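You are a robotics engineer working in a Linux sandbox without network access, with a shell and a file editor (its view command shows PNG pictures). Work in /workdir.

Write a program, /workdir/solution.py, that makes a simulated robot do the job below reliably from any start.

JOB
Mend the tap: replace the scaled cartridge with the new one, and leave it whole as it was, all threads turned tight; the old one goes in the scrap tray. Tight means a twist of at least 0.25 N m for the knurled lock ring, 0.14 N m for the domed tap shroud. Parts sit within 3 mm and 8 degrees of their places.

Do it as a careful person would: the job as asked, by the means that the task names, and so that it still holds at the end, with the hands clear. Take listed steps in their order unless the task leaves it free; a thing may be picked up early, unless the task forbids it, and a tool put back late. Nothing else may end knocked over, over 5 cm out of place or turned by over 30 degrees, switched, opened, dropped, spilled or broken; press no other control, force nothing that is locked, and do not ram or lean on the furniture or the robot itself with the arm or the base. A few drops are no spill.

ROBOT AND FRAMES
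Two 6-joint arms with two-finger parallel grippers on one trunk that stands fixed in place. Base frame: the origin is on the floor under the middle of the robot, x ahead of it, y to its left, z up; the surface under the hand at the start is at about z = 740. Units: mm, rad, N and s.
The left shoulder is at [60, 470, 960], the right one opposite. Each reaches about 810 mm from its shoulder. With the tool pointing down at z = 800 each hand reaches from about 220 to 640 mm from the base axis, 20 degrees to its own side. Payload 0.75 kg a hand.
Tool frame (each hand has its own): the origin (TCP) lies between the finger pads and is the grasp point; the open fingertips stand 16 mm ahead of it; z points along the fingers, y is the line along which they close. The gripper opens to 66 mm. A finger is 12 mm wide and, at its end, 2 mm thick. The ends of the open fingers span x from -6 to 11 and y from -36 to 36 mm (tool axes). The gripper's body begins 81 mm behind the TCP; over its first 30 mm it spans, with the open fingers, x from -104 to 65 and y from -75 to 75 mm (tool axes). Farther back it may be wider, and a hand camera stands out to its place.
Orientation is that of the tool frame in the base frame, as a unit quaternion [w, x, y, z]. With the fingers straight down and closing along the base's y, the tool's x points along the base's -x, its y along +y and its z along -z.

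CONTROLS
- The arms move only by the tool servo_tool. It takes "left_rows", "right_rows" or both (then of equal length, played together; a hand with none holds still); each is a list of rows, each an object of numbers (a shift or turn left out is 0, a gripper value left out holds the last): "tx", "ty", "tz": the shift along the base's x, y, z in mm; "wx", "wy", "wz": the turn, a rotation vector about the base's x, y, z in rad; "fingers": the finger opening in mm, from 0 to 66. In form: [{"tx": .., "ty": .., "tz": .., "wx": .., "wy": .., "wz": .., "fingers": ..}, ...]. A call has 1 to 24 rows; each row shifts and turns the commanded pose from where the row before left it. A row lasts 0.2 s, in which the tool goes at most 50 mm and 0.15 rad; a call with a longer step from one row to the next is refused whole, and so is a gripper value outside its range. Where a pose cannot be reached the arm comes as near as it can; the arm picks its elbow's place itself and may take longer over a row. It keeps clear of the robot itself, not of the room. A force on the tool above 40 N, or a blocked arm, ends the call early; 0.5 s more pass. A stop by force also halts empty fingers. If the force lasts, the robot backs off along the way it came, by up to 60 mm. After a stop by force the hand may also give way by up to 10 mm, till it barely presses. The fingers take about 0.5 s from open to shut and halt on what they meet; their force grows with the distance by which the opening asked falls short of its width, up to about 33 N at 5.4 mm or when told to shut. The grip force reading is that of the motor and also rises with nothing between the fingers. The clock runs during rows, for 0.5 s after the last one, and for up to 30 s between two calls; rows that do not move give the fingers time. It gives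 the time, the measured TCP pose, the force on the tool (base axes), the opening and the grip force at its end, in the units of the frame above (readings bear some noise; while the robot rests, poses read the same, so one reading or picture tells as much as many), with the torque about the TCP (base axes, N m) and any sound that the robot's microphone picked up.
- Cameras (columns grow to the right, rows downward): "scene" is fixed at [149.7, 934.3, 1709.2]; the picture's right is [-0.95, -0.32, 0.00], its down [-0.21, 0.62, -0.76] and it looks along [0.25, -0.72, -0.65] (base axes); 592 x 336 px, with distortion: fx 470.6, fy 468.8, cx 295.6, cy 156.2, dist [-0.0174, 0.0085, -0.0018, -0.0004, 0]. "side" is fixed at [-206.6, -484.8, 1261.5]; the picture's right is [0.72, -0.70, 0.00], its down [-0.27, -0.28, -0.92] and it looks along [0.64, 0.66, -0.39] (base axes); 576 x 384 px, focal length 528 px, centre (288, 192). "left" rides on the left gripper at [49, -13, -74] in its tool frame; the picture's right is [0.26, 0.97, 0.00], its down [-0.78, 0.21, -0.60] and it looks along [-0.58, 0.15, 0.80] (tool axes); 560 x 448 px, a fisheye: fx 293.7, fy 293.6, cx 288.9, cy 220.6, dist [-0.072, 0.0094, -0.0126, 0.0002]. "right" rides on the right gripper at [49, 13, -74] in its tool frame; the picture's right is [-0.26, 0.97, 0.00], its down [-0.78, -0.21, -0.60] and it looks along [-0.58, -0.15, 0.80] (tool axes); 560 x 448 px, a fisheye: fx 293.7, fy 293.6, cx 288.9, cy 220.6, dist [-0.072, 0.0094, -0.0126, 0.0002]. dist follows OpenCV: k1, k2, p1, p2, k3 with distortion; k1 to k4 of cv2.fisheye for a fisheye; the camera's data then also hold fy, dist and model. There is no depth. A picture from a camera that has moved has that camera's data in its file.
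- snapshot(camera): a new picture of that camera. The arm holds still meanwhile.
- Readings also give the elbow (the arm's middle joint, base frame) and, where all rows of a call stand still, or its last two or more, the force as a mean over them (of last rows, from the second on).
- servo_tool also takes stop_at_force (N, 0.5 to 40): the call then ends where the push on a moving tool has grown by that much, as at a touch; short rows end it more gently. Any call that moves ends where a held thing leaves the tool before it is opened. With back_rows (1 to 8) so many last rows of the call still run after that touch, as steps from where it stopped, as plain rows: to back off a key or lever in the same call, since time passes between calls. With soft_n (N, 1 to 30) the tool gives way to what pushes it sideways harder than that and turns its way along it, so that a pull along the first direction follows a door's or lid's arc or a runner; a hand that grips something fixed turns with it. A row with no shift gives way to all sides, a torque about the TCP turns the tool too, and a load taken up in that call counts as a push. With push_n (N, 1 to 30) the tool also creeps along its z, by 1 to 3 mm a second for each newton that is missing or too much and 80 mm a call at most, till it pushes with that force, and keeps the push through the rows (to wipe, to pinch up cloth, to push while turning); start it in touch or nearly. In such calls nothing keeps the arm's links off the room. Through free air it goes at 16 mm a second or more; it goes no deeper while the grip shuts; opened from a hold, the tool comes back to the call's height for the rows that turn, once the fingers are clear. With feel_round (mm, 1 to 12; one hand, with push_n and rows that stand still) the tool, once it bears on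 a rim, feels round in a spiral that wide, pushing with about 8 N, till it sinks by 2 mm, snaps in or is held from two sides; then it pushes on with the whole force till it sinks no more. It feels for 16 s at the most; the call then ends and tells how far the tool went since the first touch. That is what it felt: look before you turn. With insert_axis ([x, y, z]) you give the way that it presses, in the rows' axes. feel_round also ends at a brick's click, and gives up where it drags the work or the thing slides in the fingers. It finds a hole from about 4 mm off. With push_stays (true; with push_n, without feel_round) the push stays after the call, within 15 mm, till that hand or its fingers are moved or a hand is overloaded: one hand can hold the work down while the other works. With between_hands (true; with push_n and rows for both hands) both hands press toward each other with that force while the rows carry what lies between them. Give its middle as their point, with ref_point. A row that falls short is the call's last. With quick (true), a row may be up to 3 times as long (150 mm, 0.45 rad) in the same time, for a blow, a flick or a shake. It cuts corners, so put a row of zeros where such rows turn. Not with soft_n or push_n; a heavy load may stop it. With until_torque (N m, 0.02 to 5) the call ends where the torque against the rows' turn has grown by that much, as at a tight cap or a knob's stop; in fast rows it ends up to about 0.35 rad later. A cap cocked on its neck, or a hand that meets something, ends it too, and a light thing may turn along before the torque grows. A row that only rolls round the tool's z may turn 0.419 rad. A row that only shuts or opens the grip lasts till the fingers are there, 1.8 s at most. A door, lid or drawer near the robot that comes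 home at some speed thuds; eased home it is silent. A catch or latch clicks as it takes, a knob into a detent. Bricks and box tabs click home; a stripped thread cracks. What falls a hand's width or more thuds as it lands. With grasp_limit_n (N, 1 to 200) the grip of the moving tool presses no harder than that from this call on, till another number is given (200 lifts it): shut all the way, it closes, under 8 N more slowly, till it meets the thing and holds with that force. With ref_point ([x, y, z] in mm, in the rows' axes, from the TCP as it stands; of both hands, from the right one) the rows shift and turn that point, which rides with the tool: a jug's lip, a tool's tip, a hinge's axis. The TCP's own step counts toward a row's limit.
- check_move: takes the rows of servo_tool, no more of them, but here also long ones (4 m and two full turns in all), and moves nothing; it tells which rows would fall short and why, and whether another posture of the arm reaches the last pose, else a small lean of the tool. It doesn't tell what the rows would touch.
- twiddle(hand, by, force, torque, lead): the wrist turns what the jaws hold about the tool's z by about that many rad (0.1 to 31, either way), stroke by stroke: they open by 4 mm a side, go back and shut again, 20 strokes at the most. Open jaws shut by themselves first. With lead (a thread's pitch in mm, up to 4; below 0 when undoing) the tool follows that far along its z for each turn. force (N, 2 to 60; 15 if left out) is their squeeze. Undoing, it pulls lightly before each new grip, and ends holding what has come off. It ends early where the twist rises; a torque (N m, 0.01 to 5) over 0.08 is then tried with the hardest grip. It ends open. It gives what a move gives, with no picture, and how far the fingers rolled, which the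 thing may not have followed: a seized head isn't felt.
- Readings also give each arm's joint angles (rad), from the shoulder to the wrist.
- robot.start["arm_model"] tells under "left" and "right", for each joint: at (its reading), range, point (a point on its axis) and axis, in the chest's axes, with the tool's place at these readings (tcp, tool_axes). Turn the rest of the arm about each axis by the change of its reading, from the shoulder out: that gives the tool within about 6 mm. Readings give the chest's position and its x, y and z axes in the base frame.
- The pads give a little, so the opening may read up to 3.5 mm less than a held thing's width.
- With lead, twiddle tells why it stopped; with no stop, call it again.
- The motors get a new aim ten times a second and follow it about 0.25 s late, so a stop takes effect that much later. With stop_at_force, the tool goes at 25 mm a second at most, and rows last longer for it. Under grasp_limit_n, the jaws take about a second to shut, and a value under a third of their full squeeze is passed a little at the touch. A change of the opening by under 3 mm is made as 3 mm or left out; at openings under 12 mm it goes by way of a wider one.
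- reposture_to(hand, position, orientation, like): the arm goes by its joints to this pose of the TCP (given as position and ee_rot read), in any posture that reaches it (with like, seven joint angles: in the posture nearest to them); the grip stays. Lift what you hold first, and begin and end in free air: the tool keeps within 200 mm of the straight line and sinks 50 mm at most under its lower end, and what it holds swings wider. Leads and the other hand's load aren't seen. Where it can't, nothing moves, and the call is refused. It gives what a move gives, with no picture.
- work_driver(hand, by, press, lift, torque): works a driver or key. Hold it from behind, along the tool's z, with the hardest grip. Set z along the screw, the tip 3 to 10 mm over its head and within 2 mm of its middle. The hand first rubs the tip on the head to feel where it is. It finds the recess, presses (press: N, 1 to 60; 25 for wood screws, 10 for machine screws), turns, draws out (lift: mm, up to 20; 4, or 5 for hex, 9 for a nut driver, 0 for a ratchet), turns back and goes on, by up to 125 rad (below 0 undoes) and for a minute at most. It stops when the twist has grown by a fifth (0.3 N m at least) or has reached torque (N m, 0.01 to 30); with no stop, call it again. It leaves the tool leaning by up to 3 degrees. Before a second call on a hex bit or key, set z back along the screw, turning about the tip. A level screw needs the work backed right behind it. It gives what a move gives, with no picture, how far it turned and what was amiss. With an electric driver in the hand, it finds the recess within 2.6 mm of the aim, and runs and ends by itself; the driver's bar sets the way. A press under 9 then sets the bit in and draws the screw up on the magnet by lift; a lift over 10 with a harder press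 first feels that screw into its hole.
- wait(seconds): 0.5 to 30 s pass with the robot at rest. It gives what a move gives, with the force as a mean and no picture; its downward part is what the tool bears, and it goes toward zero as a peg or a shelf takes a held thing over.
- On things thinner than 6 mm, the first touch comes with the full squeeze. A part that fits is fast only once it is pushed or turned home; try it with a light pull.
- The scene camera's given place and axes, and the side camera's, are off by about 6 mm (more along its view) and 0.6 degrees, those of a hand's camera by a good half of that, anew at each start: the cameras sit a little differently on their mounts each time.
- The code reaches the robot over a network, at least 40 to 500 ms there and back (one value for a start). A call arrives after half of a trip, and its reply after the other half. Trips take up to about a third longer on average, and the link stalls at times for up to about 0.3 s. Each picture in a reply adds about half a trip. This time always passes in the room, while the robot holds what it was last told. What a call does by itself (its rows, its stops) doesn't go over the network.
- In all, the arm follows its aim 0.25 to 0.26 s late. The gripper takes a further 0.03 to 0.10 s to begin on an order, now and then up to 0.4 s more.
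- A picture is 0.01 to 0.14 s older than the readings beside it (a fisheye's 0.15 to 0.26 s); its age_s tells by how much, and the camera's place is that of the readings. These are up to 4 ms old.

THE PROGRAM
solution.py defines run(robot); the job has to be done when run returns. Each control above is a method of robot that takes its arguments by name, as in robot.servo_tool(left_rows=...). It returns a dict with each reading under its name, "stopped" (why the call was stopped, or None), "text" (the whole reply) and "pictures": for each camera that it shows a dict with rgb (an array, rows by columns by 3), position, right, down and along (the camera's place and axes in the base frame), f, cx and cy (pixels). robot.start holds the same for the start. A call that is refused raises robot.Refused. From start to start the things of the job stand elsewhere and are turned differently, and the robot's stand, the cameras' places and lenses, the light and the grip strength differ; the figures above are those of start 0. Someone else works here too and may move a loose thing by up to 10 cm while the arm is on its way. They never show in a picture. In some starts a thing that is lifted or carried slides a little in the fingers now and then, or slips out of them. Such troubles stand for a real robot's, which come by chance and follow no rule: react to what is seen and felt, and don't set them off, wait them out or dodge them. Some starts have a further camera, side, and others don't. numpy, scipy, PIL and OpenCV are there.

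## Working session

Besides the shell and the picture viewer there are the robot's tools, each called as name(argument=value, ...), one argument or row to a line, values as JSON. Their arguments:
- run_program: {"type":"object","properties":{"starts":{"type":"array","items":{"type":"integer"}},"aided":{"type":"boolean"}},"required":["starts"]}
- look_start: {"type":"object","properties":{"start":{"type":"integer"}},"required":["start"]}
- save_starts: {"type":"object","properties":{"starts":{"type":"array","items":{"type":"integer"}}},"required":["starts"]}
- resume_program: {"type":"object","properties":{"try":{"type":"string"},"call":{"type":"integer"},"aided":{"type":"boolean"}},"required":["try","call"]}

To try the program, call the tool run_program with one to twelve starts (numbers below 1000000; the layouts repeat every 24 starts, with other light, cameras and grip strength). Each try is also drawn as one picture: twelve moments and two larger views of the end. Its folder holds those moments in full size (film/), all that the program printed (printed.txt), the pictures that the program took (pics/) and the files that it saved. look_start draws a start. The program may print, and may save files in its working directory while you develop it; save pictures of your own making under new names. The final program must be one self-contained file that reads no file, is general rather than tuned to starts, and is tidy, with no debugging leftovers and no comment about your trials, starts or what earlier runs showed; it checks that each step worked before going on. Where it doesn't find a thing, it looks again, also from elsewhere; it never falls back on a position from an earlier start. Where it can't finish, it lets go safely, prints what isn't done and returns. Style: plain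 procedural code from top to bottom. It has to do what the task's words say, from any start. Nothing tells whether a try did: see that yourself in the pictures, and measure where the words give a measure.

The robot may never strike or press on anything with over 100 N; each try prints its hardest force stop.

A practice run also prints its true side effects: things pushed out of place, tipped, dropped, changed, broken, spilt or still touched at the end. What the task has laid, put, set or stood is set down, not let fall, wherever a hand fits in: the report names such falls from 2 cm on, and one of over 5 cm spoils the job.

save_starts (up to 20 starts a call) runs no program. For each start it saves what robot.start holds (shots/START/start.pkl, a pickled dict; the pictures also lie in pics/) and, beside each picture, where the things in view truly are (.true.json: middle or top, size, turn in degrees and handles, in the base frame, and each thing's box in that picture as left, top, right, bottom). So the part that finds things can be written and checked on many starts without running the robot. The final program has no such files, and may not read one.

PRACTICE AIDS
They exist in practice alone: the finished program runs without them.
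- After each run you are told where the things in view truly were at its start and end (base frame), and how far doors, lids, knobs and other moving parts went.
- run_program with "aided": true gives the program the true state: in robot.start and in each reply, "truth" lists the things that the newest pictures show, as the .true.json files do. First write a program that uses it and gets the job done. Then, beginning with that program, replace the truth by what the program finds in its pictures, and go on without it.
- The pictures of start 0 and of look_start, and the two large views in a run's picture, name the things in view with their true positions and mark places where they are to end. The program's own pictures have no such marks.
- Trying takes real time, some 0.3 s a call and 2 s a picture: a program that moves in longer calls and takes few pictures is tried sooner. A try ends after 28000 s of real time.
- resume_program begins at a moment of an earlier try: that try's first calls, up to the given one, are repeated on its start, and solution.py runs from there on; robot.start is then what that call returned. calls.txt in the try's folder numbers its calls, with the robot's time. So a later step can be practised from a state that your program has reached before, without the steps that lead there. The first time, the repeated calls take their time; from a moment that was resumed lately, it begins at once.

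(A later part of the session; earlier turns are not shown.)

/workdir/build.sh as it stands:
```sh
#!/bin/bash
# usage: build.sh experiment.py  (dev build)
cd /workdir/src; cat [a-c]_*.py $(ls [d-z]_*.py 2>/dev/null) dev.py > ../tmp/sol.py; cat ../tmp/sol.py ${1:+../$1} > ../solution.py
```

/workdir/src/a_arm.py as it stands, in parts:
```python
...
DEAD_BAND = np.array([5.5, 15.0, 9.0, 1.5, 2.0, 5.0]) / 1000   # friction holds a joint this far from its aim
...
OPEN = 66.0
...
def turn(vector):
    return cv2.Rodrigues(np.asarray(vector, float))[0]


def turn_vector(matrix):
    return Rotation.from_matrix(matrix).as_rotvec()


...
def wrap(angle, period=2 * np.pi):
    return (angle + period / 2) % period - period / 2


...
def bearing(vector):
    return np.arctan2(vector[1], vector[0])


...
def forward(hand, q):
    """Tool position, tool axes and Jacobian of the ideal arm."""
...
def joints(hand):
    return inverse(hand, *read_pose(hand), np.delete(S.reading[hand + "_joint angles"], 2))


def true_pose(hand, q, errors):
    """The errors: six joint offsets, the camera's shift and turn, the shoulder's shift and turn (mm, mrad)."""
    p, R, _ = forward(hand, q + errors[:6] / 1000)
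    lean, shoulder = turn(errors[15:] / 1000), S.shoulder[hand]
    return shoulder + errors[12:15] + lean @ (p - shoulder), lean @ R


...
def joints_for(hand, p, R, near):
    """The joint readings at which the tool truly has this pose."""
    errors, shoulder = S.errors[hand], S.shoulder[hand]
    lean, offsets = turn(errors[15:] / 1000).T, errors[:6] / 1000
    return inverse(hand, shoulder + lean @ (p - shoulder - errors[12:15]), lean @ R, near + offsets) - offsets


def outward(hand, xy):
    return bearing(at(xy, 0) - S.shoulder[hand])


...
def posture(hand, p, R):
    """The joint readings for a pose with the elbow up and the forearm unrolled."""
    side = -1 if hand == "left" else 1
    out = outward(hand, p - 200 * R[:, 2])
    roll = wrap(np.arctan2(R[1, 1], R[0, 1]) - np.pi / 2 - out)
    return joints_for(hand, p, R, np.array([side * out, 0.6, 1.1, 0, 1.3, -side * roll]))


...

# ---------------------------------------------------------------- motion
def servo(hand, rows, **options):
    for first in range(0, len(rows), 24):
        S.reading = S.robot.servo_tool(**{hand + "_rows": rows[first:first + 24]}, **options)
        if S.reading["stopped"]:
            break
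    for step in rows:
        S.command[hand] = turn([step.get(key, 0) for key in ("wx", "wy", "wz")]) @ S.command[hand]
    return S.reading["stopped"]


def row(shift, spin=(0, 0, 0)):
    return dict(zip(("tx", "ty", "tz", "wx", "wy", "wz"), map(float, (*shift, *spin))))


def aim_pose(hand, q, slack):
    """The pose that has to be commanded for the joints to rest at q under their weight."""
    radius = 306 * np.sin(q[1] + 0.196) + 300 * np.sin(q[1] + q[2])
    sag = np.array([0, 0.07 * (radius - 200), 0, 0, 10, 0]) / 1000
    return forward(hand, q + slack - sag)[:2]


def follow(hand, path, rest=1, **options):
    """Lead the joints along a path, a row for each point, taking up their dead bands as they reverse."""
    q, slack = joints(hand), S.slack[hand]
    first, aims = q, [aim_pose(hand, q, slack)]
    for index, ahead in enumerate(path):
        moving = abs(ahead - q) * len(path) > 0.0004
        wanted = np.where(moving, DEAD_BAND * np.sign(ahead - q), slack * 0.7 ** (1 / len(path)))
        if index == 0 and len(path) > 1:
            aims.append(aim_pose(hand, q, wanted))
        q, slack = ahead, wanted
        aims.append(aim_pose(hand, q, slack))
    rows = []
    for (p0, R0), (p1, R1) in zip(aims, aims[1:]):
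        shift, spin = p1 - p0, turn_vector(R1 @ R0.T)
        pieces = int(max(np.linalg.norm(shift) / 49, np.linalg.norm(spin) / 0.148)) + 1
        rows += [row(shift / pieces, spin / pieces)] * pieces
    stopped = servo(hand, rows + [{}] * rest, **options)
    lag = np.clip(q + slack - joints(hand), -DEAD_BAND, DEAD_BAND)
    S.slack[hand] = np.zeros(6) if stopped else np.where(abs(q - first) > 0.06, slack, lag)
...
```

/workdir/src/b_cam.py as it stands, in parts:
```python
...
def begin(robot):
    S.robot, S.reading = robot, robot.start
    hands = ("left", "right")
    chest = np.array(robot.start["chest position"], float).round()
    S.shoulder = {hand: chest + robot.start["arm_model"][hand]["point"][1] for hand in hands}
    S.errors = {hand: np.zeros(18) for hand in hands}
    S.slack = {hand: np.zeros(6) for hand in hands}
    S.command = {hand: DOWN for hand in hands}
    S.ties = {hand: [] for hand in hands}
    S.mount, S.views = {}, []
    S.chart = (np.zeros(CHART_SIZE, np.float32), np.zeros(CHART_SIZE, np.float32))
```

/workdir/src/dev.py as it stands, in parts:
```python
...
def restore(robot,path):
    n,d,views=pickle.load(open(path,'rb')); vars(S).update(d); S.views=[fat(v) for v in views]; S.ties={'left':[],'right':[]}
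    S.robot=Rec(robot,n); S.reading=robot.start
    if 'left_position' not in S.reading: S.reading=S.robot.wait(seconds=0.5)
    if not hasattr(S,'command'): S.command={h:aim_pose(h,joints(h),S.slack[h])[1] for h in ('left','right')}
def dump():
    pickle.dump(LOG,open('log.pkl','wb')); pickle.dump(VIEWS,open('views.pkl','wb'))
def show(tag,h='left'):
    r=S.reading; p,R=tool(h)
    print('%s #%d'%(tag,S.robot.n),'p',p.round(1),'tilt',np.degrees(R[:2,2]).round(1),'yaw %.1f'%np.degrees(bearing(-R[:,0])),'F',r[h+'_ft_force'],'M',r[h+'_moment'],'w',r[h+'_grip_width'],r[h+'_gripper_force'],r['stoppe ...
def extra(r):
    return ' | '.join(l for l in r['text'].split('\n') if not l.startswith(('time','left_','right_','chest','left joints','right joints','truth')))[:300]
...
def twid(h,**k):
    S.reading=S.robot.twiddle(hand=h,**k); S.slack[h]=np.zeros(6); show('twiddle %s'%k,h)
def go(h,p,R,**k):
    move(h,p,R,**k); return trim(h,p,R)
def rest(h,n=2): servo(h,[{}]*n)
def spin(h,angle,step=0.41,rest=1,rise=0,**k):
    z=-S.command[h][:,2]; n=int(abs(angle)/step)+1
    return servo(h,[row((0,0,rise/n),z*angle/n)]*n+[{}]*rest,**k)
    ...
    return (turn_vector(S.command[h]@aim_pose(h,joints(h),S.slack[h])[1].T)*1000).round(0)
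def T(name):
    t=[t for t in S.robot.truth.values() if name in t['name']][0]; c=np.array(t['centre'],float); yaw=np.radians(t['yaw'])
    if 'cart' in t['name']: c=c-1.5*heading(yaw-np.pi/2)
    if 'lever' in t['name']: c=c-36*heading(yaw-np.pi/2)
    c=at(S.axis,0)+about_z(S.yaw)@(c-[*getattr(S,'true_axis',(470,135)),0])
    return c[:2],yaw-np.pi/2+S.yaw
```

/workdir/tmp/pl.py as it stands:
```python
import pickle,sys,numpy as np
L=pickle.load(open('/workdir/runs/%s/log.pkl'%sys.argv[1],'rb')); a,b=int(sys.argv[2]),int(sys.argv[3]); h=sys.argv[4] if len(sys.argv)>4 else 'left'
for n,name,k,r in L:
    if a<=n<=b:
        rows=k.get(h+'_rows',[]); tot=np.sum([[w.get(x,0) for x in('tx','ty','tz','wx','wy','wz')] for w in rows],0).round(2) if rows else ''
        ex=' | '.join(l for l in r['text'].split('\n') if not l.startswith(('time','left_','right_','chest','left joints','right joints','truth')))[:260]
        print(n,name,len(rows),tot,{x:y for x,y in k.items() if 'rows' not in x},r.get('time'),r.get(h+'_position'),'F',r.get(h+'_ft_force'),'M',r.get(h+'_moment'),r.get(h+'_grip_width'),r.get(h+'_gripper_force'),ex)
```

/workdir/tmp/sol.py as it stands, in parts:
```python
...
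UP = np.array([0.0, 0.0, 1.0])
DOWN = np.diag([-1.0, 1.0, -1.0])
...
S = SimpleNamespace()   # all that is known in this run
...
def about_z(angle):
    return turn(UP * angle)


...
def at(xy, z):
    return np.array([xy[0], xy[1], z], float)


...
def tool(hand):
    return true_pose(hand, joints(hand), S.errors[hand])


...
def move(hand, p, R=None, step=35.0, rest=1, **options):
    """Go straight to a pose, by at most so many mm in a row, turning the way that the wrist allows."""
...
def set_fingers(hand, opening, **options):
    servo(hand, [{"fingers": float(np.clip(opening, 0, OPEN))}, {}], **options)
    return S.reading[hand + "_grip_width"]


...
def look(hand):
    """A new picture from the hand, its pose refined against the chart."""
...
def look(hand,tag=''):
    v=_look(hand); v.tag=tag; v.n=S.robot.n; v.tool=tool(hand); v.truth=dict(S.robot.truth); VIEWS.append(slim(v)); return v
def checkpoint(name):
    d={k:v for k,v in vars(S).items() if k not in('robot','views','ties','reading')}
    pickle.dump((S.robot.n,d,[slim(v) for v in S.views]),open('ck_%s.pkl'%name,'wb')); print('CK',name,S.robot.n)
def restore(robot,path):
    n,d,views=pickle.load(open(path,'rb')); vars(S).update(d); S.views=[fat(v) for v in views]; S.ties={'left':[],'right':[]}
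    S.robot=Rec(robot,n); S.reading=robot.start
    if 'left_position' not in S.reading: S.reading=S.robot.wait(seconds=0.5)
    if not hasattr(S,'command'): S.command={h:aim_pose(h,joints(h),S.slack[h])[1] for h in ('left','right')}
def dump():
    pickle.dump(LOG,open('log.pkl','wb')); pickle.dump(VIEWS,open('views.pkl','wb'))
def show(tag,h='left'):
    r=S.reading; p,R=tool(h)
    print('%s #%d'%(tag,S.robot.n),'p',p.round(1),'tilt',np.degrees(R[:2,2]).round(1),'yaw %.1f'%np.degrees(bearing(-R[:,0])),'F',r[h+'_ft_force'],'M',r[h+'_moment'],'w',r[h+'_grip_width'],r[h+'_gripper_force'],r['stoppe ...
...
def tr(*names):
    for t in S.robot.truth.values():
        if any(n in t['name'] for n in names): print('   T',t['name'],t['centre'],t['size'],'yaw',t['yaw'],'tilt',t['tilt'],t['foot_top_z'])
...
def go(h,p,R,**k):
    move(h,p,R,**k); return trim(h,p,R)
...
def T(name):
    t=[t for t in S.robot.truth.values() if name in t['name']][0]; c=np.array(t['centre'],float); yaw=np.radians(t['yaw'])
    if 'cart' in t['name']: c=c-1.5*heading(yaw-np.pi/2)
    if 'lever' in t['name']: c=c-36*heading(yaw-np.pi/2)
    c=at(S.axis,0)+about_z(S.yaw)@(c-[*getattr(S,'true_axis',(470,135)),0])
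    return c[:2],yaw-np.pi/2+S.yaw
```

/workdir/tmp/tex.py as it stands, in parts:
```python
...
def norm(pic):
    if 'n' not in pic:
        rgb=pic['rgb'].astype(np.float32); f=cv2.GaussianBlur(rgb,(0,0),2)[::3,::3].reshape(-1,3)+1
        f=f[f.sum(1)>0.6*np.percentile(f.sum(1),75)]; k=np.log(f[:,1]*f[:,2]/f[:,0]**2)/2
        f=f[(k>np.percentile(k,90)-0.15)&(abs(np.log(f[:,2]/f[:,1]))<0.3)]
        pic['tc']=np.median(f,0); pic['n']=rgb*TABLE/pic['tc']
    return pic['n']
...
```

View /workdir/tmp/a.png

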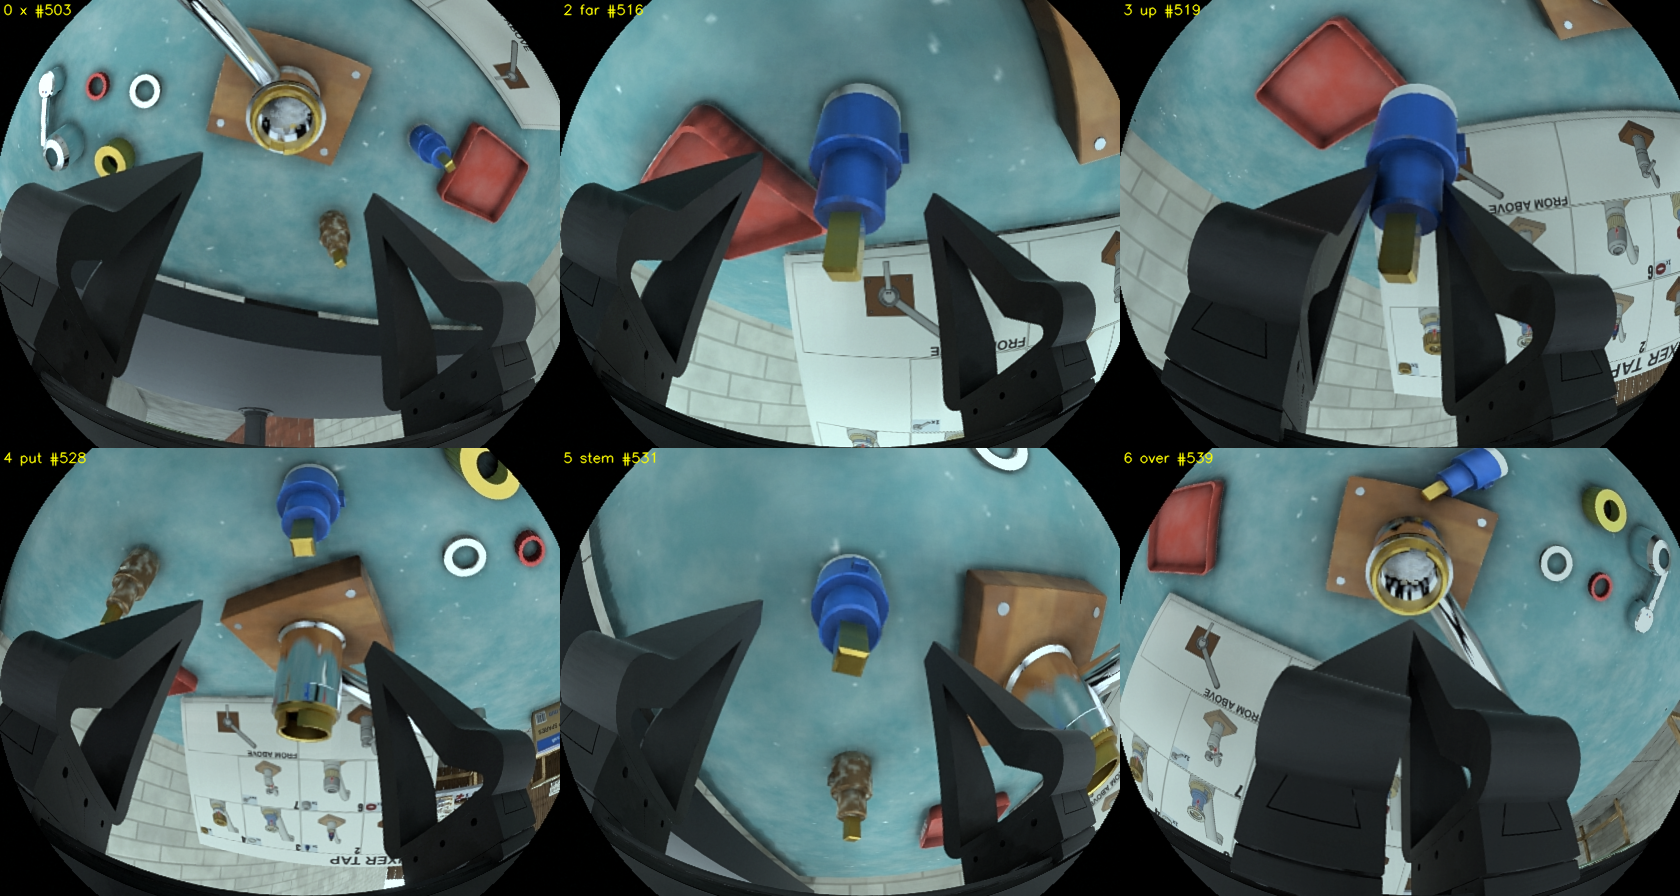

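```bash
cd /workdir && cat > tmp/e11.py <<'EOF'
def run(robot):
    restore(robot,'/workdir/runs/016_start2/ck_staged.pkl'); h='left'; A=S.axis
    look(h,'x'); P,lug=T('new'); print(P,lug)
    R=about_z(lug)@np.diag([1,-1,-1.]); p=at(P,795)-2*R[:,0]
    move(h,p+UP*50,R); go(h,p,R,step=10); look(h,'neck'); set_fingers(h,0); show('grip'); held=(at(P,740)-tool(h)[0])@tool(h)[1]; print(held)
    move(h,at(p,940),R); show('lift')
    if S.reading['stopped']: dump(); return
    R=about_z(S.yaw)@DOWN; aim=lambda z:at(A,z)-R@held
    move(h,aim(880),R); go(h,aim(859),R,step=8); show('over'); look(h,'over'); tr('new')
    checkpoint('cartover')
    for z in (853,847,840,833,826,820,814):
        move(h,aim(z),R,step=3,rest=2); show('in %d'%z); print(tool(h)[0]+tool(h)[1]@held); look(h,'in'); tr('new')
    set_fingers(h,66); move(h,at(A,930),R,rest=2); look(h,'done'); tr('new')
    checkpoint('cartin')
    dump()
EOF
./build.sh tmp/e11.py
```

```text
(no output)
```

resume_program(
  try="016_start2",
  call=528,
  aided=true,
)

```text
start 2: the program ran to its end; ended at 708 s after 31 calls; force stops 2, the hardest at 53 N; side effects: none; picture: runs/017_start2/film.png
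truly, at the start (base frame, mm): new cartridge middle [477.0, -20.0, 779.0], turned 154.0 degrees; domed tap shroud middle [470.0, 135.0, 864.0], turned -90.0 degrees; tap lever middle [434.0, 135.0, 902.0], turned -90.0 degrees; scrap tray top [475.0, -140.0, 744.0], turned -90.0 degrees; scrap tray middle [475.0, -140.0, 751.0], turned -90.0 degrees; tap leaflet middle [710.0, 14.0, 873.0], turned -104.0 degrees
truly, at the end (base frame, mm): new cartridge middle [469.0, 135.0, 865.0], turned -90.0 degrees; thrust washer middle [438.0, 284.0, 743.0], turned -90.0 degrees; hot limit ring middle [438.0, 354.0, 744.0], turned -90.0 degrees; knurled lock ring middle [350.0, 313.0, 754.0], turned 94.0 degrees; domed tap shroud middle [354.0, 403.0, 764.0], turned -162.0 degrees; tap lever middle [406.0, 445.0, 752.0], turned -92.0 degrees; scaled cartridge middle [334.0, 32.0, 779.0], turned -121.0 degrees; scrap tray top [475.0, -140.0, 744.0], turned -90.0 degrees; tap leaflet middle [710.0, 14.0, 873.0], turned -104.0 degrees; scrap tray middle [475.0, -140.0, 751.0], turned -90.0 degrees
[349.2  190.69] 1.2096516252896936
grip #534 p [349.1 187.7 795.6] tilt [0.5 0.4] yaw -110.4 F [-1.4, 1.4, 1.0] M [0.16, 0.04, -0.01] w 22.7 33.3  
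[ 2.32 -1.25 55.66]
lift #535 p [349.6 188.  945.3] tilt [0.4 0. ] yaw -110.8 F [-0.8, -0.4, -5.4] M [-0.01, -0.13, 0.09] w 22.7 32.9  
over #541 p [473.6 131.6 914.4] tilt [0.1 0.4] yaw -0.7 F [4.3, -4.0, 0.2] M [0.11, 0.03, -0.01] w 22.7 32.9  
   T new cartridge [469.0, 136.0, 898.0] [35.0, 38.0, 78.0] yaw -90.0 tilt 1 [859.0, 937.0]
CK cartover 542
in 853 #543 p [472.4 131.9 909.4] tilt [0.1 0. ] yaw -0.8 F [12.4, -12.1, -0.3] M [0.11, 0.04, 0.12] w 22.7 32.8  
[470.13 130.71 853.72]
   T new cartridge [468.0, 136.0, 893.0] [35.0, 38.0, 78.0] yaw -90.0 tilt 1 [854.0, 932.0]
in 847 #545 p [472.2 131.5 902.5] tilt [ 0.3 -0.3] yaw -0.7 F [0.9, -2.9, 2.7] M [-0.04, 0.07, 0.09] w 22.7 33.0  
[470.16 130.03 846.85]
   T new cartridge [468.0, 136.0, 886.0] [35.0, 38.0, 78.0] yaw -90.0 tilt 1 [847.0, 925.0]
in 840 #547 p [472.4 131.1 897. ] tilt [ 0.1 -0.1] yaw -0.7 F [-2.0, 0.9, 4.7] M [0.02, 0.11, 0.12] w 22.7 33.0  
[470.13 129.82 841.33]
   T new cartridge [468.0, 135.0, 880.0] [35.0, 38.0, 78.0] yaw -90.0 tilt 1 [841.0, 920.0]
in 833 #549 p [472.4 131.4 891.4] tilt [ 0.2 -0.2] yaw -0.8 F [1.9, -3.3, 9.1] M [-0.03, 0.08, 0.13] w 22.7 33.1  
[470.25 129.98 835.73]
   T new cartridge [468.0, 135.0, 875.0] [35.0, 38.0, 78.0] yaw -90.0 tilt 1 [835.0, 914.0]
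in 826 #551 p [472.5 131.4 881.9] tilt [-0.1 -0.1] yaw -0.8 F [2.8, -3.9, 10.7] M [0.02, 0.04, -0.1] w 22.7 32.4  
[470.01 130.15 826.21]
   T new cartridge [468.0, 135.0, 866.0] [35.0, 38.0, 78.0] yaw -90.0 tilt 1 [826.0, 905.0]
in 820 #553 p [473.2 131.2 881.4] tilt [ 0.2 -0.4] yaw -0.8 F [2.1, -4.0, 18.3] M [0.26, 0.28, -0.06] w 22.7 32.6  
[471.06 129.61 825.74]
   T new cartridge [468.0, 135.0, 865.0] [35.0, 38.0, 78.0] yaw -90.0 tilt 0 [826.0, 904.0]
in 814 #555 p [473.5 131.2 881.2] tilt [ 0.4 -0.4] yaw -0.7 F [-5.8, 2.6, 26.5] M [-0.02, 0.26, -0.12] w 22.7 33.7  
[471.58 129.6  825.53]
   T new cartridge [469.0, 135.0, 865.0] [35.0, 38.0, 78.0] yaw -90.0 tilt 0 [826.0, 904.0]
   T new cartridge [469.0, 135.0, 865.0] [35.0, 38.0, 78.0] yaw -90.0 tilt 0 [826.0, 904.0]
CK cartin 559
```

```bash
cd /workdir/tmp; python3 pl.py 017_start2 529 560 | grep -v snapshot | cut -c1-330
```

```text
530 servo_tool 14 [ -2.05   1.59 -33.49   0.51   0.09  -1.13] {} 675.6 [353.0, 193.6, 845.7] F [-7.0, 5.4, 0.0] M [-0.09, -0.06, 0.07] 65.8 0.1 
531 servo_tool 8 [-9.38e+00  6.02e+00 -5.54e+01  2.00e-02  0.00e+00  0.00e+00] {} 677.8 [346.6, 195.1, 793.7] F [1.7, -0.7, 3.5] M [0.03, 0.1, -0.08] 65.8 0.0 
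532 servo_tool 2 [ 6.18 -3.94  5.86 -0.01 -0.02  0.01] {} 678.7 [348.6, 194.9, 795.1] F [-3.6, 5.6, 0.1] M [-0.15, -0.02, -0.06] 65.8 0.0 
534 servo_tool 2 [0 0 0 0 0 0] {} 680.1 [348.9, 194.1, 795.2] F [-1.4, 1.4, 1.0] M [0.16, 0.04, -0.01] 22.7 33.3 
535 servo_tool 7 [ 1.1600e+00  1.8900e+00  1.5537e+02 -2.0000e-02 -1.0000e-02  1.0000e-02] {} 682.0 [349.7, 194.0, 944.4] F [-0.8, -0.4, -5.4] M [-0.01, -0.13, 0.09] 22.7 32.9 
536 servo_tool 17 [ 1.2375e+02 -5.5010e+01 -1.6450e+01 -4.0000e-02 -2.0000e-02  1.9400e+00] {} 686.0 [475.0, 136.7, 931.8] F [-12.0, 10.5, -2.8] M [-0.1, -0.05, -0.13] 22.7 33.0 
537 servo_tool 5 [-7.530e+00 -1.320e+00 -2.309e+01  1.000e-02  1.000e-02 -3.000e-02] {} 687.8 [473.1, 137.1, 912.0] F [1.5, -1.0, 2.8] M [-0.02, 0.09, 0.04] 22.7 32.9 
538 servo_tool 2 [ 3.68 -1.38  8.49 -0.01 -0.02  0.01] {} 688.8 [473.6, 136.7, 914.0] F [-6.6, 6.3, -1.7] M [-0.1, 0.02, -0.12] 22.7 33.1 
539 servo_tool 2 [-0.2   1.29  0.62  0.    0.    0.  ] {} 689.7 [473.6, 136.6, 914.1] F [-0.2, 2.7, -0.9] M [-0.01, 0.15, -0.1] 22.7 33.2 
540 servo_tool 2 [-0.15  1.19  0.47  0.    0.   -0.  ] {} 690.7 [473.2, 138.3, 913.9] F [-2.7, 1.7, -1.1] M [-0.1, -0.01, -0.06] 22.7 32.6 
541 servo_tool 2 [ 0.31 -0.68  0.23 -0.   -0.   -0.  ] {} 691.6 [473.7, 137.5, 913.9] F [4.3, -4.0, 0.2] M [0.11, 0.03, -0.01] 22.7 32.9 
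543 servo_tool 5 [ 0.54  3.79  0.11 -0.01 -0.   -0.  ] {} 693.5 [472.5, 137.8, 908.9] F [12.4, -12.1, -0.3] M [0.11, 0.04, 0.12] 22.7 32.8 
545 servo_tool 6 [-6.300e-01  1.280e+00 -2.191e+01  2.000e-02  2.000e-02  0.000e+00] {} 695.4 [472.3, 137.5, 902.0] F [0.9, -2.9, 2.7] M [-0.04, 0.07, 0.09] 22.7 33.0 
547 servo_tool 6 [ 2.33 -0.05 -6.39  0.   -0.   -0.  ] {} 697.4 [472.5, 137.1, 896.5] F [-2.0, 0.9, 4.7] M [0.02, 0.11, 0.12] 22.7 33.0 
549 servo_tool 6 [-2.630e+00  3.580e+00 -1.361e+01  1.000e-02  2.000e-02  0.000e+00] {} 699.4 [472.5, 137.4, 890.9] F [1.9, -3.3, 9.1] M [-0.03, 0.08, 0.13] 22.7 33.1 
551 servo_tool 7 [ 1.500e-01  1.060e+00 -1.112e+01  0.000e+00  1.000e-02  1.000e-02] {} 701.6 [472.6, 137.5, 881.4] F [2.8, -3.9, 10.7] M [0.02, 0.04, -0.1] 22.7 32.4 
553 servo_tool 6 [ 0.76  0.52 -6.28  0.   -0.    0.  ] {} 703.6 [473.3, 137.3, 880.9] F [2.1, -4.0, 18.3] M [0.26, 0.28, -0.06] 22.7 32.6 
555 servo_tool 7 [-3.800e-01 -0.000e+00 -1.163e+01  1.000e-02  0.000e+00 -0.000e+00] {} 705.8 [473.6, 137.3, 880.7] F [-5.8, 2.6, 26.5] M [-0.02, 0.26, -0.12] 22.7 33.7 
557 servo_tool 2 [0 0 0 0 0 0] {} 706.8 [472.7, 142.4, 865.1] F [3.1, -0.5, -4.3] M [0.09, 0.05, 0.02] 53.5 0.1 stops so far: 1, the hardest at 40 N | stopped in row 1 (left hand): the force on the tool passed its limit at 40 N (the readings are from after the stop); the commanded pose is now the measured one
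558 servo_tool 5 [-2.450e+00 -1.281e+01  8.562e+01 -5.000e-02 -5.000e-02 -1.000e-02] {} 708.2 [472.1, 136.0, 869.6] F [11.1, -8.2, -6.6] M [0.81, 0.34, -0.09] 40.6 28.9 stops so far: 2, the hardest at 53 N | stopped in row 4 (left hand): the force on the tool passed its limit at 53 N (the readings are from after the stop); the c
```

```bash
cd /workdir && python3 - <<'EOF'
s=open('src/a_arm.py').read()
s=s[:s.index('# ---------------------------------------------------------------- motion')]
s+='''# ---------------------------------------------------------------- motion
def servo(hand, rows, **options):
    for first in range(0, len(rows), 24):
        S.reading = S.robot.servo_tool(**{hand + "_rows": rows[first:first + 24]}, **options)
        if S.reading["stopped"]:
            S.aim[hand] = joints(hand)
            break
    return S.reading["stopped"]


def row(shift, spin=(0, 0, 0)):
    return dict(zip(("tx", "ty", "tz", "wx", "wy", "wz"), map(float, (*shift, *spin))))


def command(hand, q):
    """The pose that has to be commanded for the joints to be drawn to q in spite of their weight."""
    radius = 306 * np.sin(q[1] + 0.196) + 300 * np.sin(q[1] + q[2])
    return forward(hand, q - np.array([0, 0.07 * (radius - 200), 0, 0, 14, 0]) / 1000)[:2]


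def aim_along(hand, aims, rest=1, **options):
    """Lead the joints' aims through these angles. The arm follows them as far as friction and contact let it."""
    poses, rows = [command(hand, q) for q in [S.aim[hand], *aims]], []
    for (p0, R0), (p1, R1) in zip(poses, poses[1:]):
        shift, spin = p1 - p0, turn_vector(R1 @ R0.T)
        only_rolls = np.linalg.norm(shift) < 1e-6 and np.linalg.norm(np.cross(spin, R0[:, 2])) < 1e-6
        pieces = int(max(np.linalg.norm(shift) / 49, np.linalg.norm(spin) / (0.41 if only_rolls else 0.148))) + 1
        rows += [row(shift.round(5) / pieces, spin / pieces)] * pieces
    S.aim[hand] = aims[-1]
    return servo(hand, rows + [{}] * rest, **options)


def follow(hand, path, rest=1, free=True, **options):
    """Lead the joints along a path, a row for each point, taking up their dead bands as they reverse.

    In free air the place where the joints end tells anew where their aims lie.
    """
    q = first = joints(hand)
    slack, aims = np.clip(S.aim[hand] - q, -DEAD_BAND, DEAD_BAND), []
    for ahead in path:
        moving = abs(ahead - q) * len(path) > 0.0004
        slack = np.where(moving, DEAD_BAND * np.sign(ahead - q), slack * 0.7 ** (1 / len(path)))
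        if not aims and len(path) > 1:
            aims.append(q + slack)
        q = ahead
        aims.append(q + slack)
    stopped = aim_along(hand, aims, rest, **options)
    if free and not stopped:
        lag = np.clip(S.aim[hand] - joints(hand), -DEAD_BAND, DEAD_BAND)
        S.aim[hand] = joints(hand) + np.where(abs(q - first) > 0.06, slack, lag)
    return stopped


def move(hand, p, R=None, step=35.0, rest=1, **options):
    """Go straight to a pose, by at most so many mm in a row, turning the way that the wrist allows."""
    q = joints(hand)
    p0, R0 = true_pose(hand, q, S.errors[hand])
    R = R0 if R is None else R
    roll = wrap(bearing(R[:, 1]) - bearing(R0[:, 1]))
    if abs(roll) > 1.0:
        goal = posture(hand, p, R)
        side = -1 if hand == "left" else 1
        expected = side * ((goal[0] - q[0]) - (goal[5] - q[5]))
        roll = expected + wrap(roll - expected)
    lean = turn_vector(R @ (about_z(roll) @ R0).T)
    count = int(max(np.linalg.norm(p - p0) / step, (abs(roll) + np.linalg.norm(lean)) / 0.135)) + 1
    path = []
    for part in np.arange(1, count + 1) / count:
        q = joints_for(hand, p0 + part * (p - p0), turn(part * lean) @ about_z(part * roll) @ R0, q)
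        path.append(q)
    return follow(hand, path, rest, **options)


def trim(hand, p, R, point=np.zeros(3), across=0.6, along=1.0, angle=0.016, tries=10):
    """Close in on a pose in free air, above all with this point of the tool.

    The wrist, which sticks least, makes the finest steps.
    """
    weight = np.array([1, 1, 0.5, 30, 30, 30])
    for _ in range(tries):
        here, axes = tool(hand)
        error = np.r_[p + R @ point - here - axes @ point, turn_vector(R @ axes.T)]
        if np.hypot(*error[:2]) < across and abs(error[2]) < along and np.linalg.norm(error[3:]) < angle:
            return True
        q = joints(hand)
        jacobian = forward(hand, q)[2]
        jacobian[:3] += np.cross(jacobian[3:].T, axes @ point).T
        for used in ([3, 4, 5], [2, 3, 4, 5], [0, 2, 3, 4, 5], [0, 1, 2, 3, 4, 5]):
            step = np.zeros(6)
            step[used] = np.linalg.lstsq(jacobian[:, used] * weight[:, None], error * weight, rcond=0.004)[0]
            left = error - jacobian @ step
            if abs(left[2]) < 0.7 * along and np.linalg.norm(left[3:]) < 0.7 * angle:
                break
        follow(hand, [q + 0.85 * step])
    return False


def spin(hand, angle, rest=1, **options):
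    """Roll the wrist alone, anticlockwise as seen from above."""
    roll = np.array([0, 0, 0, 0, 0, angle if hand == "left" else -angle])
    count = int(abs(angle) / 2.8) + 1
    return aim_along(hand, [S.aim[hand] + roll * (k + 1) / count for k in range(count)], rest, **options)


def relax(hand):
    """Stop pressing on whatever the hand or its load touches."""
    aim_along(hand, [joints(hand)], rest=2)


def set_fingers(hand, opening, **options):
    servo(hand, [{"fingers": float(np.clip(opening, 0, OPEN))}, {}], **options)
    return S.reading[hand + "_grip_width"]


'''
open('src/a_arm.py','w').write(s)
s=open('src/b_cam.py').read()
s=s.replace('''    S.slack = {hand: np.zeros(6) for hand in hands}
    S.command = {hand: DOWN for hand in hands}
''','''    S.aim = {hand: joints(hand) for hand in hands}
''')
open('src/b_cam.py','w').write(s)
s=open('src/dev.py').read()
a=s.index('def spin('); b=s.index('def T(name)')
s=s[:a]+s[b:]
s=s.replace("    if not hasattr(S,'command'): S.command={h:aim_pose(h,joints(h),S.slack[h])[1] for h in ('left','right')}\n","    if not hasattr(S,'aim'): S.aim={h:joints(h)+S.slack[h] for h in ('left','right')}\n")
s=s.replace("S.slack[h]=np.zeros(6); ","")
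s=s.replace("def go(h,p,R,**k):\n    move(h,p,R,**k); return trim(h,p,R)","def go(h,p,R,point=np.zeros(3),**k):\n    move(h,p,R,**k); return trim(h,p,R,point)")
s=s.replace("r['stopped'] or '',extra(r))","'lag',((S.aim[h]-joints(h))*1000).round(0).astype(int),extra(r))")
open('src/dev.py','w').write(s)
EOF
cat > tmp/e12.py <<'EOF'
def pick(name,tcp,force,yaw=0,opening=66,dx=0):
    h='left'; P,_=T(name); R=about_z(yaw)@DOWN; p=at(P,740+tcp)-dx*R[:,0]
    move(h,at(tool(h)[0],950),tool(h)[1]); move(h,at(p,950),R); set_fingers(h,opening); move(h,p+UP*40,R); go(h,p,R,step=10); look(h,name); set_fingers(h,0,grasp_limit_n=force); show('grip '+name)
    held=np.array([dx,0,tool(h)[0][2]-740]); move(h,at(p,915+tcp),R); show('lift'); return held
def run(robot):
    restore(robot,'/workdir/runs/017_start2/ck_cartover.pkl'); h='left'; A=S.axis
    held=np.array([2.3,-1.25,55.7]); R=about_z(S.yaw)@DOWN; aim=lambda z:at(A,z)-R@held
    for z in (850,826,821):
        move(h,aim(z),R,step=4,rest=2,free=False); show('in %d'%z)
    relax(h); show('relax'); set_fingers(h,45); show('open'); look(h,'in'); tr('new')
    held=pick('washer',17,15,opening=52); aim=lambda z:at(A,z)-R@held
    move(h,aim(915),R); go(h,aim(887),R,held,step=8); look(h,'over'); tr('washer')
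    for z in (880,870,861):
        move(h,aim(z),R,step=4,rest=2,free=False); show('in %d'%z); look(h,'in'); tr('washer')
    relax(h); show('relax'); set_fingers(h,50); show('open'); look(h,'in'); tr('washer')
    checkpoint('washed')
    yaw=outward(h,A)+2.4
    held=pick('lock',24,200,yaw=yaw); R=about_z(yaw)@DOWN; aim=lambda z:at(A,z)-R@held
    move(h,aim(915),R); move(h,aim(885),R,step=15); go(h,aim(871),R,held,step=8); look(h,'over'); tr('lock')
    for z in (864,858,852,846,842):
        move(h,aim(z),R,step=4,rest=2,free=False); show('in %d'%z); look(h,'in'); tr('lock')
    checkpoint('lockon')
    for k in range(4):
        spin(h,-1.2); show('spin'); look(h,'spin'); tr('lock')
    dump()
EOF
./build.sh tmp/e12.py
```

```text
(no output)
```

resume_program(
  try="017_start2",
  call=542,
  aided=true,
)

```text
start 2: the program ran to its end; ended at 772 s after 68 calls; force stops 0; side effects: tap lock is still touched; picture: runs/018_start2/film.png
truly, at the start (base frame, mm): new cartridge middle [477.0, -20.0, 779.0], turned 154.0 degrees; domed tap shroud middle [470.0, 135.0, 864.0], turned -90.0 degrees; tap lever middle [434.0, 135.0, 902.0], turned -90.0 degrees; scrap tray top [475.0, -140.0, 744.0], turned -90.0 degrees; scrap tray middle [475.0, -140.0, 751.0], turned -90.0 degrees; tap leaflet middle [710.0, 14.0, 873.0], turned -104.0 degrees
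truly, at the end (base frame, mm): new cartridge middle [469.0, 134.0, 867.0], turned -90.0 degrees; thrust washer middle [471.0, 134.0, 867.0], turned -90.0 degrees; hot limit ring middle [438.0, 354.0, 744.0], turned -90.0 degrees; knurled lock ring middle [470.0, 135.0, 862.0], turned -176.0 degrees; domed tap shroud middle [354.0, 403.0, 764.0], turned -162.0 degrees; tap lever middle [406.0, 445.0, 752.0], turned -92.0 degrees; scaled cartridge middle [334.0, 32.0, 779.0], turned -121.0 degrees; scrap tray top [475.0, -140.0, 744.0], turned -90.0 degrees; tap leaflet middle [710.0, 14.0, 873.0], turned -104.0 degrees; scrap tray middle [475.0, -140.0, 751.0], turned -90.0 degrees
 lock #581 p [353.4 310.4 763.6] tilt [0.3 0.1] yaw 97.9 F [-3.4, 2.8, -0.6] M [-0.09, -0.07, 0.09] w 46.2 33.6 lag [ 2  6 -9  5  1 -6] 
lift #582 p [355.6 308.  940.4] tilt [ 0.4 -0.4] yaw 97.6 F [0.6, 1.8, -5.7] M [0.01, -0.14, 0.07] w 45.6 32.2 lag [  5 -15  -9   0   2   1] 
   T knurled lock ring [470.0, 134.0, 879.0] [46.0, 46.0, 27.0] yaw 98.0 tilt 7 [863.0, 896.0]
in 864 #593 p [471.3 129.7 887.6] tilt [ 0.3 -0.4] yaw 97.9 F [3.0, -1.2, 6.1] M [0.12, 0.16, -0.11] w 45.6 32.0 lag [ 5 19  2 -3  9  5] 
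   T knurled lock ring [470.0, 134.0, 873.0] [46.0, 46.0, 27.0] yaw 98.0 tilt 7 [856.0, 889.0]
in 858 #595 p [471.3 129.3 886.2] tilt [ 0.5 -0.4] yaw 97.9 F [0.2, 0.7, 7.7] M [0.05, 0.14, -0.08] w 45.6 31.0 lag [ 2 24  9 -1  0  5] 
   T knurled lock ring [470.0, 133.0, 872.0] [46.0, 46.0, 27.0] yaw 98.0 tilt 5 [856.0, 887.0]
in 852 #597 p [472.  129.3 884.4] tilt [ 0.7 -0.4] yaw 98.0 F [-2.9, 1.8, 11.4] M [0.19, 0.24, -0.08] w 45.6 31.6 lag [-7 29 14  1 -6  2] 
   T knurled lock ring [471.0, 134.0, 870.0] [46.0, 46.0, 27.0] yaw 99.0 tilt 1 [856.0, 884.0]
in 846 #599 p [471.5 130.5 876.6] tilt [ 0.5 -0.4] yaw 98.1 F [3.2, -4.0, 14.3] M [0.14, 0.42, 0.05] w 45.6 31.2 lag [-5 29  8  2 -4 -7] 
   T knurled lock ring [470.0, 135.0, 863.0] [46.0, 46.0, 27.0] yaw 99.0 tilt 0 [849.0, 876.0]
in 842 #601 p [471.6 130.5 876.5] tilt [ 0.6 -0.6] yaw 98.0 F [-3.2, 1.3, 15.1] M [0.02, 0.25, 0.16] w 45.6 32.5 lag [-3 36  9 -1 -8 -4] 
   T knurled lock ring [470.0, 135.0, 863.0] [46.0, 46.0, 27.0] yaw 99.0 tilt 0 [849.0, 876.0]
CK lockon 602
spin #603 p [471.2 130.7 876.1] tilt [ 0.3 -0.6] yaw 29.8 F [-6.3, 4.5, 14.0] M [-0.23, 0.07, 0.21] w 45.6 31.7 lag [ -2  35   9  -4 -10 -11] 
   T knurled lock ring [470.0, 135.0, 862.0] [46.0, 46.0, 27.0] yaw 30.0 tilt 0 [849.0, 876.0]
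spin #605 p [471.3 131.  875.6] tilt [ 0.6 -0.5] yaw -39.3 F [-11.3, 9.2, 12.5] M [-0.27, 0.0, 0.16] w 45.6 31.5 lag [-3 36  4  0 -5 -8] 
   T knurled lock ring [470.0, 135.0, 862.0] [46.0, 46.0, 27.0] yaw -39.0 tilt 0 [848.0, 876.0]
spin #607 p [471.6 131.2 875.3] tilt [ 0.4 -0.7] yaw -107.7 F [-2.1, 1.4, 12.9] M [0.08, 0.59, 0.23] w 45.6 31.3 lag [ -1  36   4  -4  -4 -11] 
   T knurled lock ring [470.0, 135.0, 862.0] [46.0, 46.0, 27.0] yaw -107.0 tilt 0 [848.0, 876.0]
spin #609 p [471.9 130.9 874.9] tilt [ 0.5 -0.7] yaw -176.8 F [-4.0, 3.2, 11.9] M [-0.09, 0.2, 0.2] w 45.6 31.7 lag [-1 34  6 -3 -3 -5] 
   T knurled lock ring [470.0, 135.0, 862.0] [46.0, 46.0, 27.0] yaw -176.0 tilt 0 [848.0, 875.0]
```

```bash
cd /workdir && cat runs/018_start2/printed.txt | cut -c1-190 | head -30
```

```text
in 850 #543 p [472.2 131.3 903.4] tilt [ 0.1 -0.1] yaw -0.9 F [-4.4, 0.8, 0.1] M [-0.1, -0.23, 0.14] w 22.7 32.9 lag [-7 17 -3  1  9 -4] 
in 826 #544 p [472.8 131.1 890.3] tilt [ 0.6 -0.5] yaw -0.6 F [0.4, -0.5, 10.8] M [0.15, 0.25, -0.12] w 22.7 33.4 lag [-7 34  3  1 -1  1] 
in 821 #545 p [472.5 131.1 885.5] tilt [ 0.9 -0.8] yaw -0.7 F [-0.3, -1.2, 11.8] M [0.17, 0.19, 0.13] w 22.7 32.6 lag [-7 40 -7  0  9 -7] 
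relax #546 p [472.3 130.9 885.4] tilt [ 0.8 -0.6] yaw -0.7 F [0.6, -1.2, -1.2] M [-0.08, -0.08, -0.04] w 22.7 32.7 lag [-1 -2  4  0 -4 -1] 
open #547 p [472.4 131.  885.5] tilt [ 0.9 -0.6] yaw -0.7 F [0.5, -0.4, -1.8] M [-0.09, -0.03, -0.02] w 44.5 0.0 lag [-1 -1  2  2 -2 -1] 
   T new cartridge [468.0, 135.0, 869.0] [35.0, 38.0, 78.0] yaw -90.0 tilt 2 [829.0, 909.0]
grip washer #557 p [441.3 279.4 756.8] tilt [-0.2  0. ] yaw 0.3 F [-2.2, 0.8, 1.4] M [0.0, 0.17, 0.02] w 37.0 12.5 lag [-3  7  5  0  3  0] 
lift #558 p [444.6 277.3 935.6] tilt [ 0.9 -0.2] yaw -0.5 F [0.5, -0.2, -4.5] M [-0.11, -0.1, 0.01] w 37.0 12.8 lag [  2 -15  -9   2   2  -1] 
   T thrust washer [470.0, 135.0, 890.0] [38.0, 38.0, 6.0] yaw -90.0 tilt 0 [887.0, 893.0]
in 880 #564 p [471.5 131.  895.5] tilt [ 0.1 -0.2] yaw -0.7 F [2.0, -1.4, 4.5] M [0.03, 0.15, 0.1] w 37.0 12.6 lag [ 7 16  3 -3  6  8] 
   T thrust washer [470.0, 135.0, 882.0] [38.0, 38.0, 6.0] yaw -90.0 tilt 5 [877.0, 886.0]
in 870 #566 p [471.7 130.7 886.4] tilt [ 0.1 -0.2] yaw -0.7 F [0.7, -0.4, 4.5] M [0.06, 0.1, 0.08] w 37.0 12.6 lag [ 7 15  7 -3  2  7] 
   T thrust washer [470.0, 135.0, 873.0] [38.0, 38.0, 6.0] yaw -90.0 tilt 5 [868.0, 877.0]
in 861 #568 p [472.6 130.2 880.6] tilt [ 0.3 -0.4] yaw -0.7 F [7.0, -5.3, 8.3] M [0.1, 0.23, 0.08] w 37.0 13.2 lag [ 8 19 12 -4  0  7] 
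   T thrust washer [471.0, 134.0, 867.0] [38.0, 38.0, 6.0] yaw -90.0 tilt 0 [864.0, 870.0]
relax #570 p [472.7 130.  880.7] tilt [ 0.3 -0.4] yaw -0.7 F [4.4, -4.4, 0.3] M [0.16, 0.07, 0.05] w 37.0 12.8 lag [ 0 -1  2  0 -1  0] 
open #571 p [473.1 129.7 880.8] tilt [ 0.5 -0.5] yaw -0.7 F [4.3, -4.1, -1.3] M [0.06, 0.02, 0.12] w 50.1 0.0 lag [ 0  1 -1  1  4 -1] 
   T thrust washer [471.0, 134.0, 867.0] [38.0, 38.0, 6.0] yaw -90.0 tilt 0 [864.0, 870.0]
CK washed 572
grip lock #581 p [353.4 310.4 763.6] tilt [0.3 0.1] yaw 97.9 F [-3.4, 2.8, -0.6] M [-0.09, -0.07, 0.09] w 46.2 33.6 lag [ 2  6 -9  5  1 -6] 
lift #582 p [355.6 308.  940.4] tilt [ 0.4 -0.4] yaw 97.6 F [0.6, 1.8, -5.7] M [0.01, -0.14, 0.07] w 45.6 32.2 lag [  5 -15  -9   0   2   1] 
   T knurled lock ring [470.0, 134.0, 879.0] [46.0, 46.0, 27.0] yaw 98.0 tilt 7 [863.0, 896.0]
in 864 #593 p [471.3 129.7 887.6] tilt [ 0.3 -0.4] yaw 97.9 F [3.0, -1.2, 6.1] M [0.12, 0.16, -0.11] w 45.6 32.0 lag [ 5 19  2 -3  9  5] 
   T knurled lock ring [470.0, 134.0, 873.0] [46.0, 46.0, 27.0] yaw 98.0 tilt 7 [856.0, 889.0]
in 858 #595 p [471.3 129.3 886.2] tilt [ 0.5 -0.4] yaw 97.9 F [0.2, 0.7, 7.7] M [0.05, 0.14, -0.08] w 45.6 31.0 lag [ 2 24  9 -1  0  5] 
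   T knurled lock ring [470.0, 133.0, 872.0] [46.0, 46.0, 27.0] yaw 98.0 tilt 5 [856.0, 887.0]
in 852 #597 p [472.  129.3 884.4] tilt [ 0.7 -0.4] yaw 98.0 F [-2.9, 1.8, 11.4] M [0.19, 0.24, -0.08] w 45.6 31.6 lag [-7 29 14  1 -6  2] 
   T knurled lock ring [471.0, 134.0, 870.0] [46.0, 46.0, 27.0] yaw 99.0 tilt 1 [856.0, 884.0]
in 846 #599 p [471.5 130.5 876.6] tilt [ 0.5 -0.4] yaw 98.1 F [3.2, -4.0, 14.3] M [0.14, 0.42, 0.05] w 45.6 31.2 lag [-5 29  8  2 -4 -7] 
   T knurled lock ring [470.0, 135.0, 863.0] [46.0, 46.0, 27.0] yaw 99.0 tilt 0 [849.0, 876.0]
```

```bash
cd /workdir
cat > tmp/e13.py <<'EOF'
def slow(h,angle,step,**k):
    n=int(round(abs(angle)/step)); return aim_along(h,[S.aim[h]+[0,0,0,0,0,angle*(i+1)/n] for i in range(n)],2,**k)
def run(robot):
    restore(robot,'/workdir/runs/018_start2/ck_lockon.pkl'); h='left'; A=S.axis
    R=about_z(outward(h,A)+2.4)@DOWN
    spin(h,-4.8); show('spin')
    for k in range(4):
        relax(h); set_fingers(h,66); spin(h,4.8); trim(h,at(A,870-k),R); set_fingers(h,0); show('grip')
        for j in range(4):
            st=slow(h,-1.2,0.06,until_torque=0.15); show('slow'); 
            if st: break
        look(h,'x'); tr('lock','new')
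        if st: break
    checkpoint('locksnug')
    for j in range(30):
        slow(h,-0.04,0.02); show('more')
    look(h,'x'); tr('lock','new')
    dump()
EOF
./build.sh tmp/e13.py
```

```text
(no output)
```

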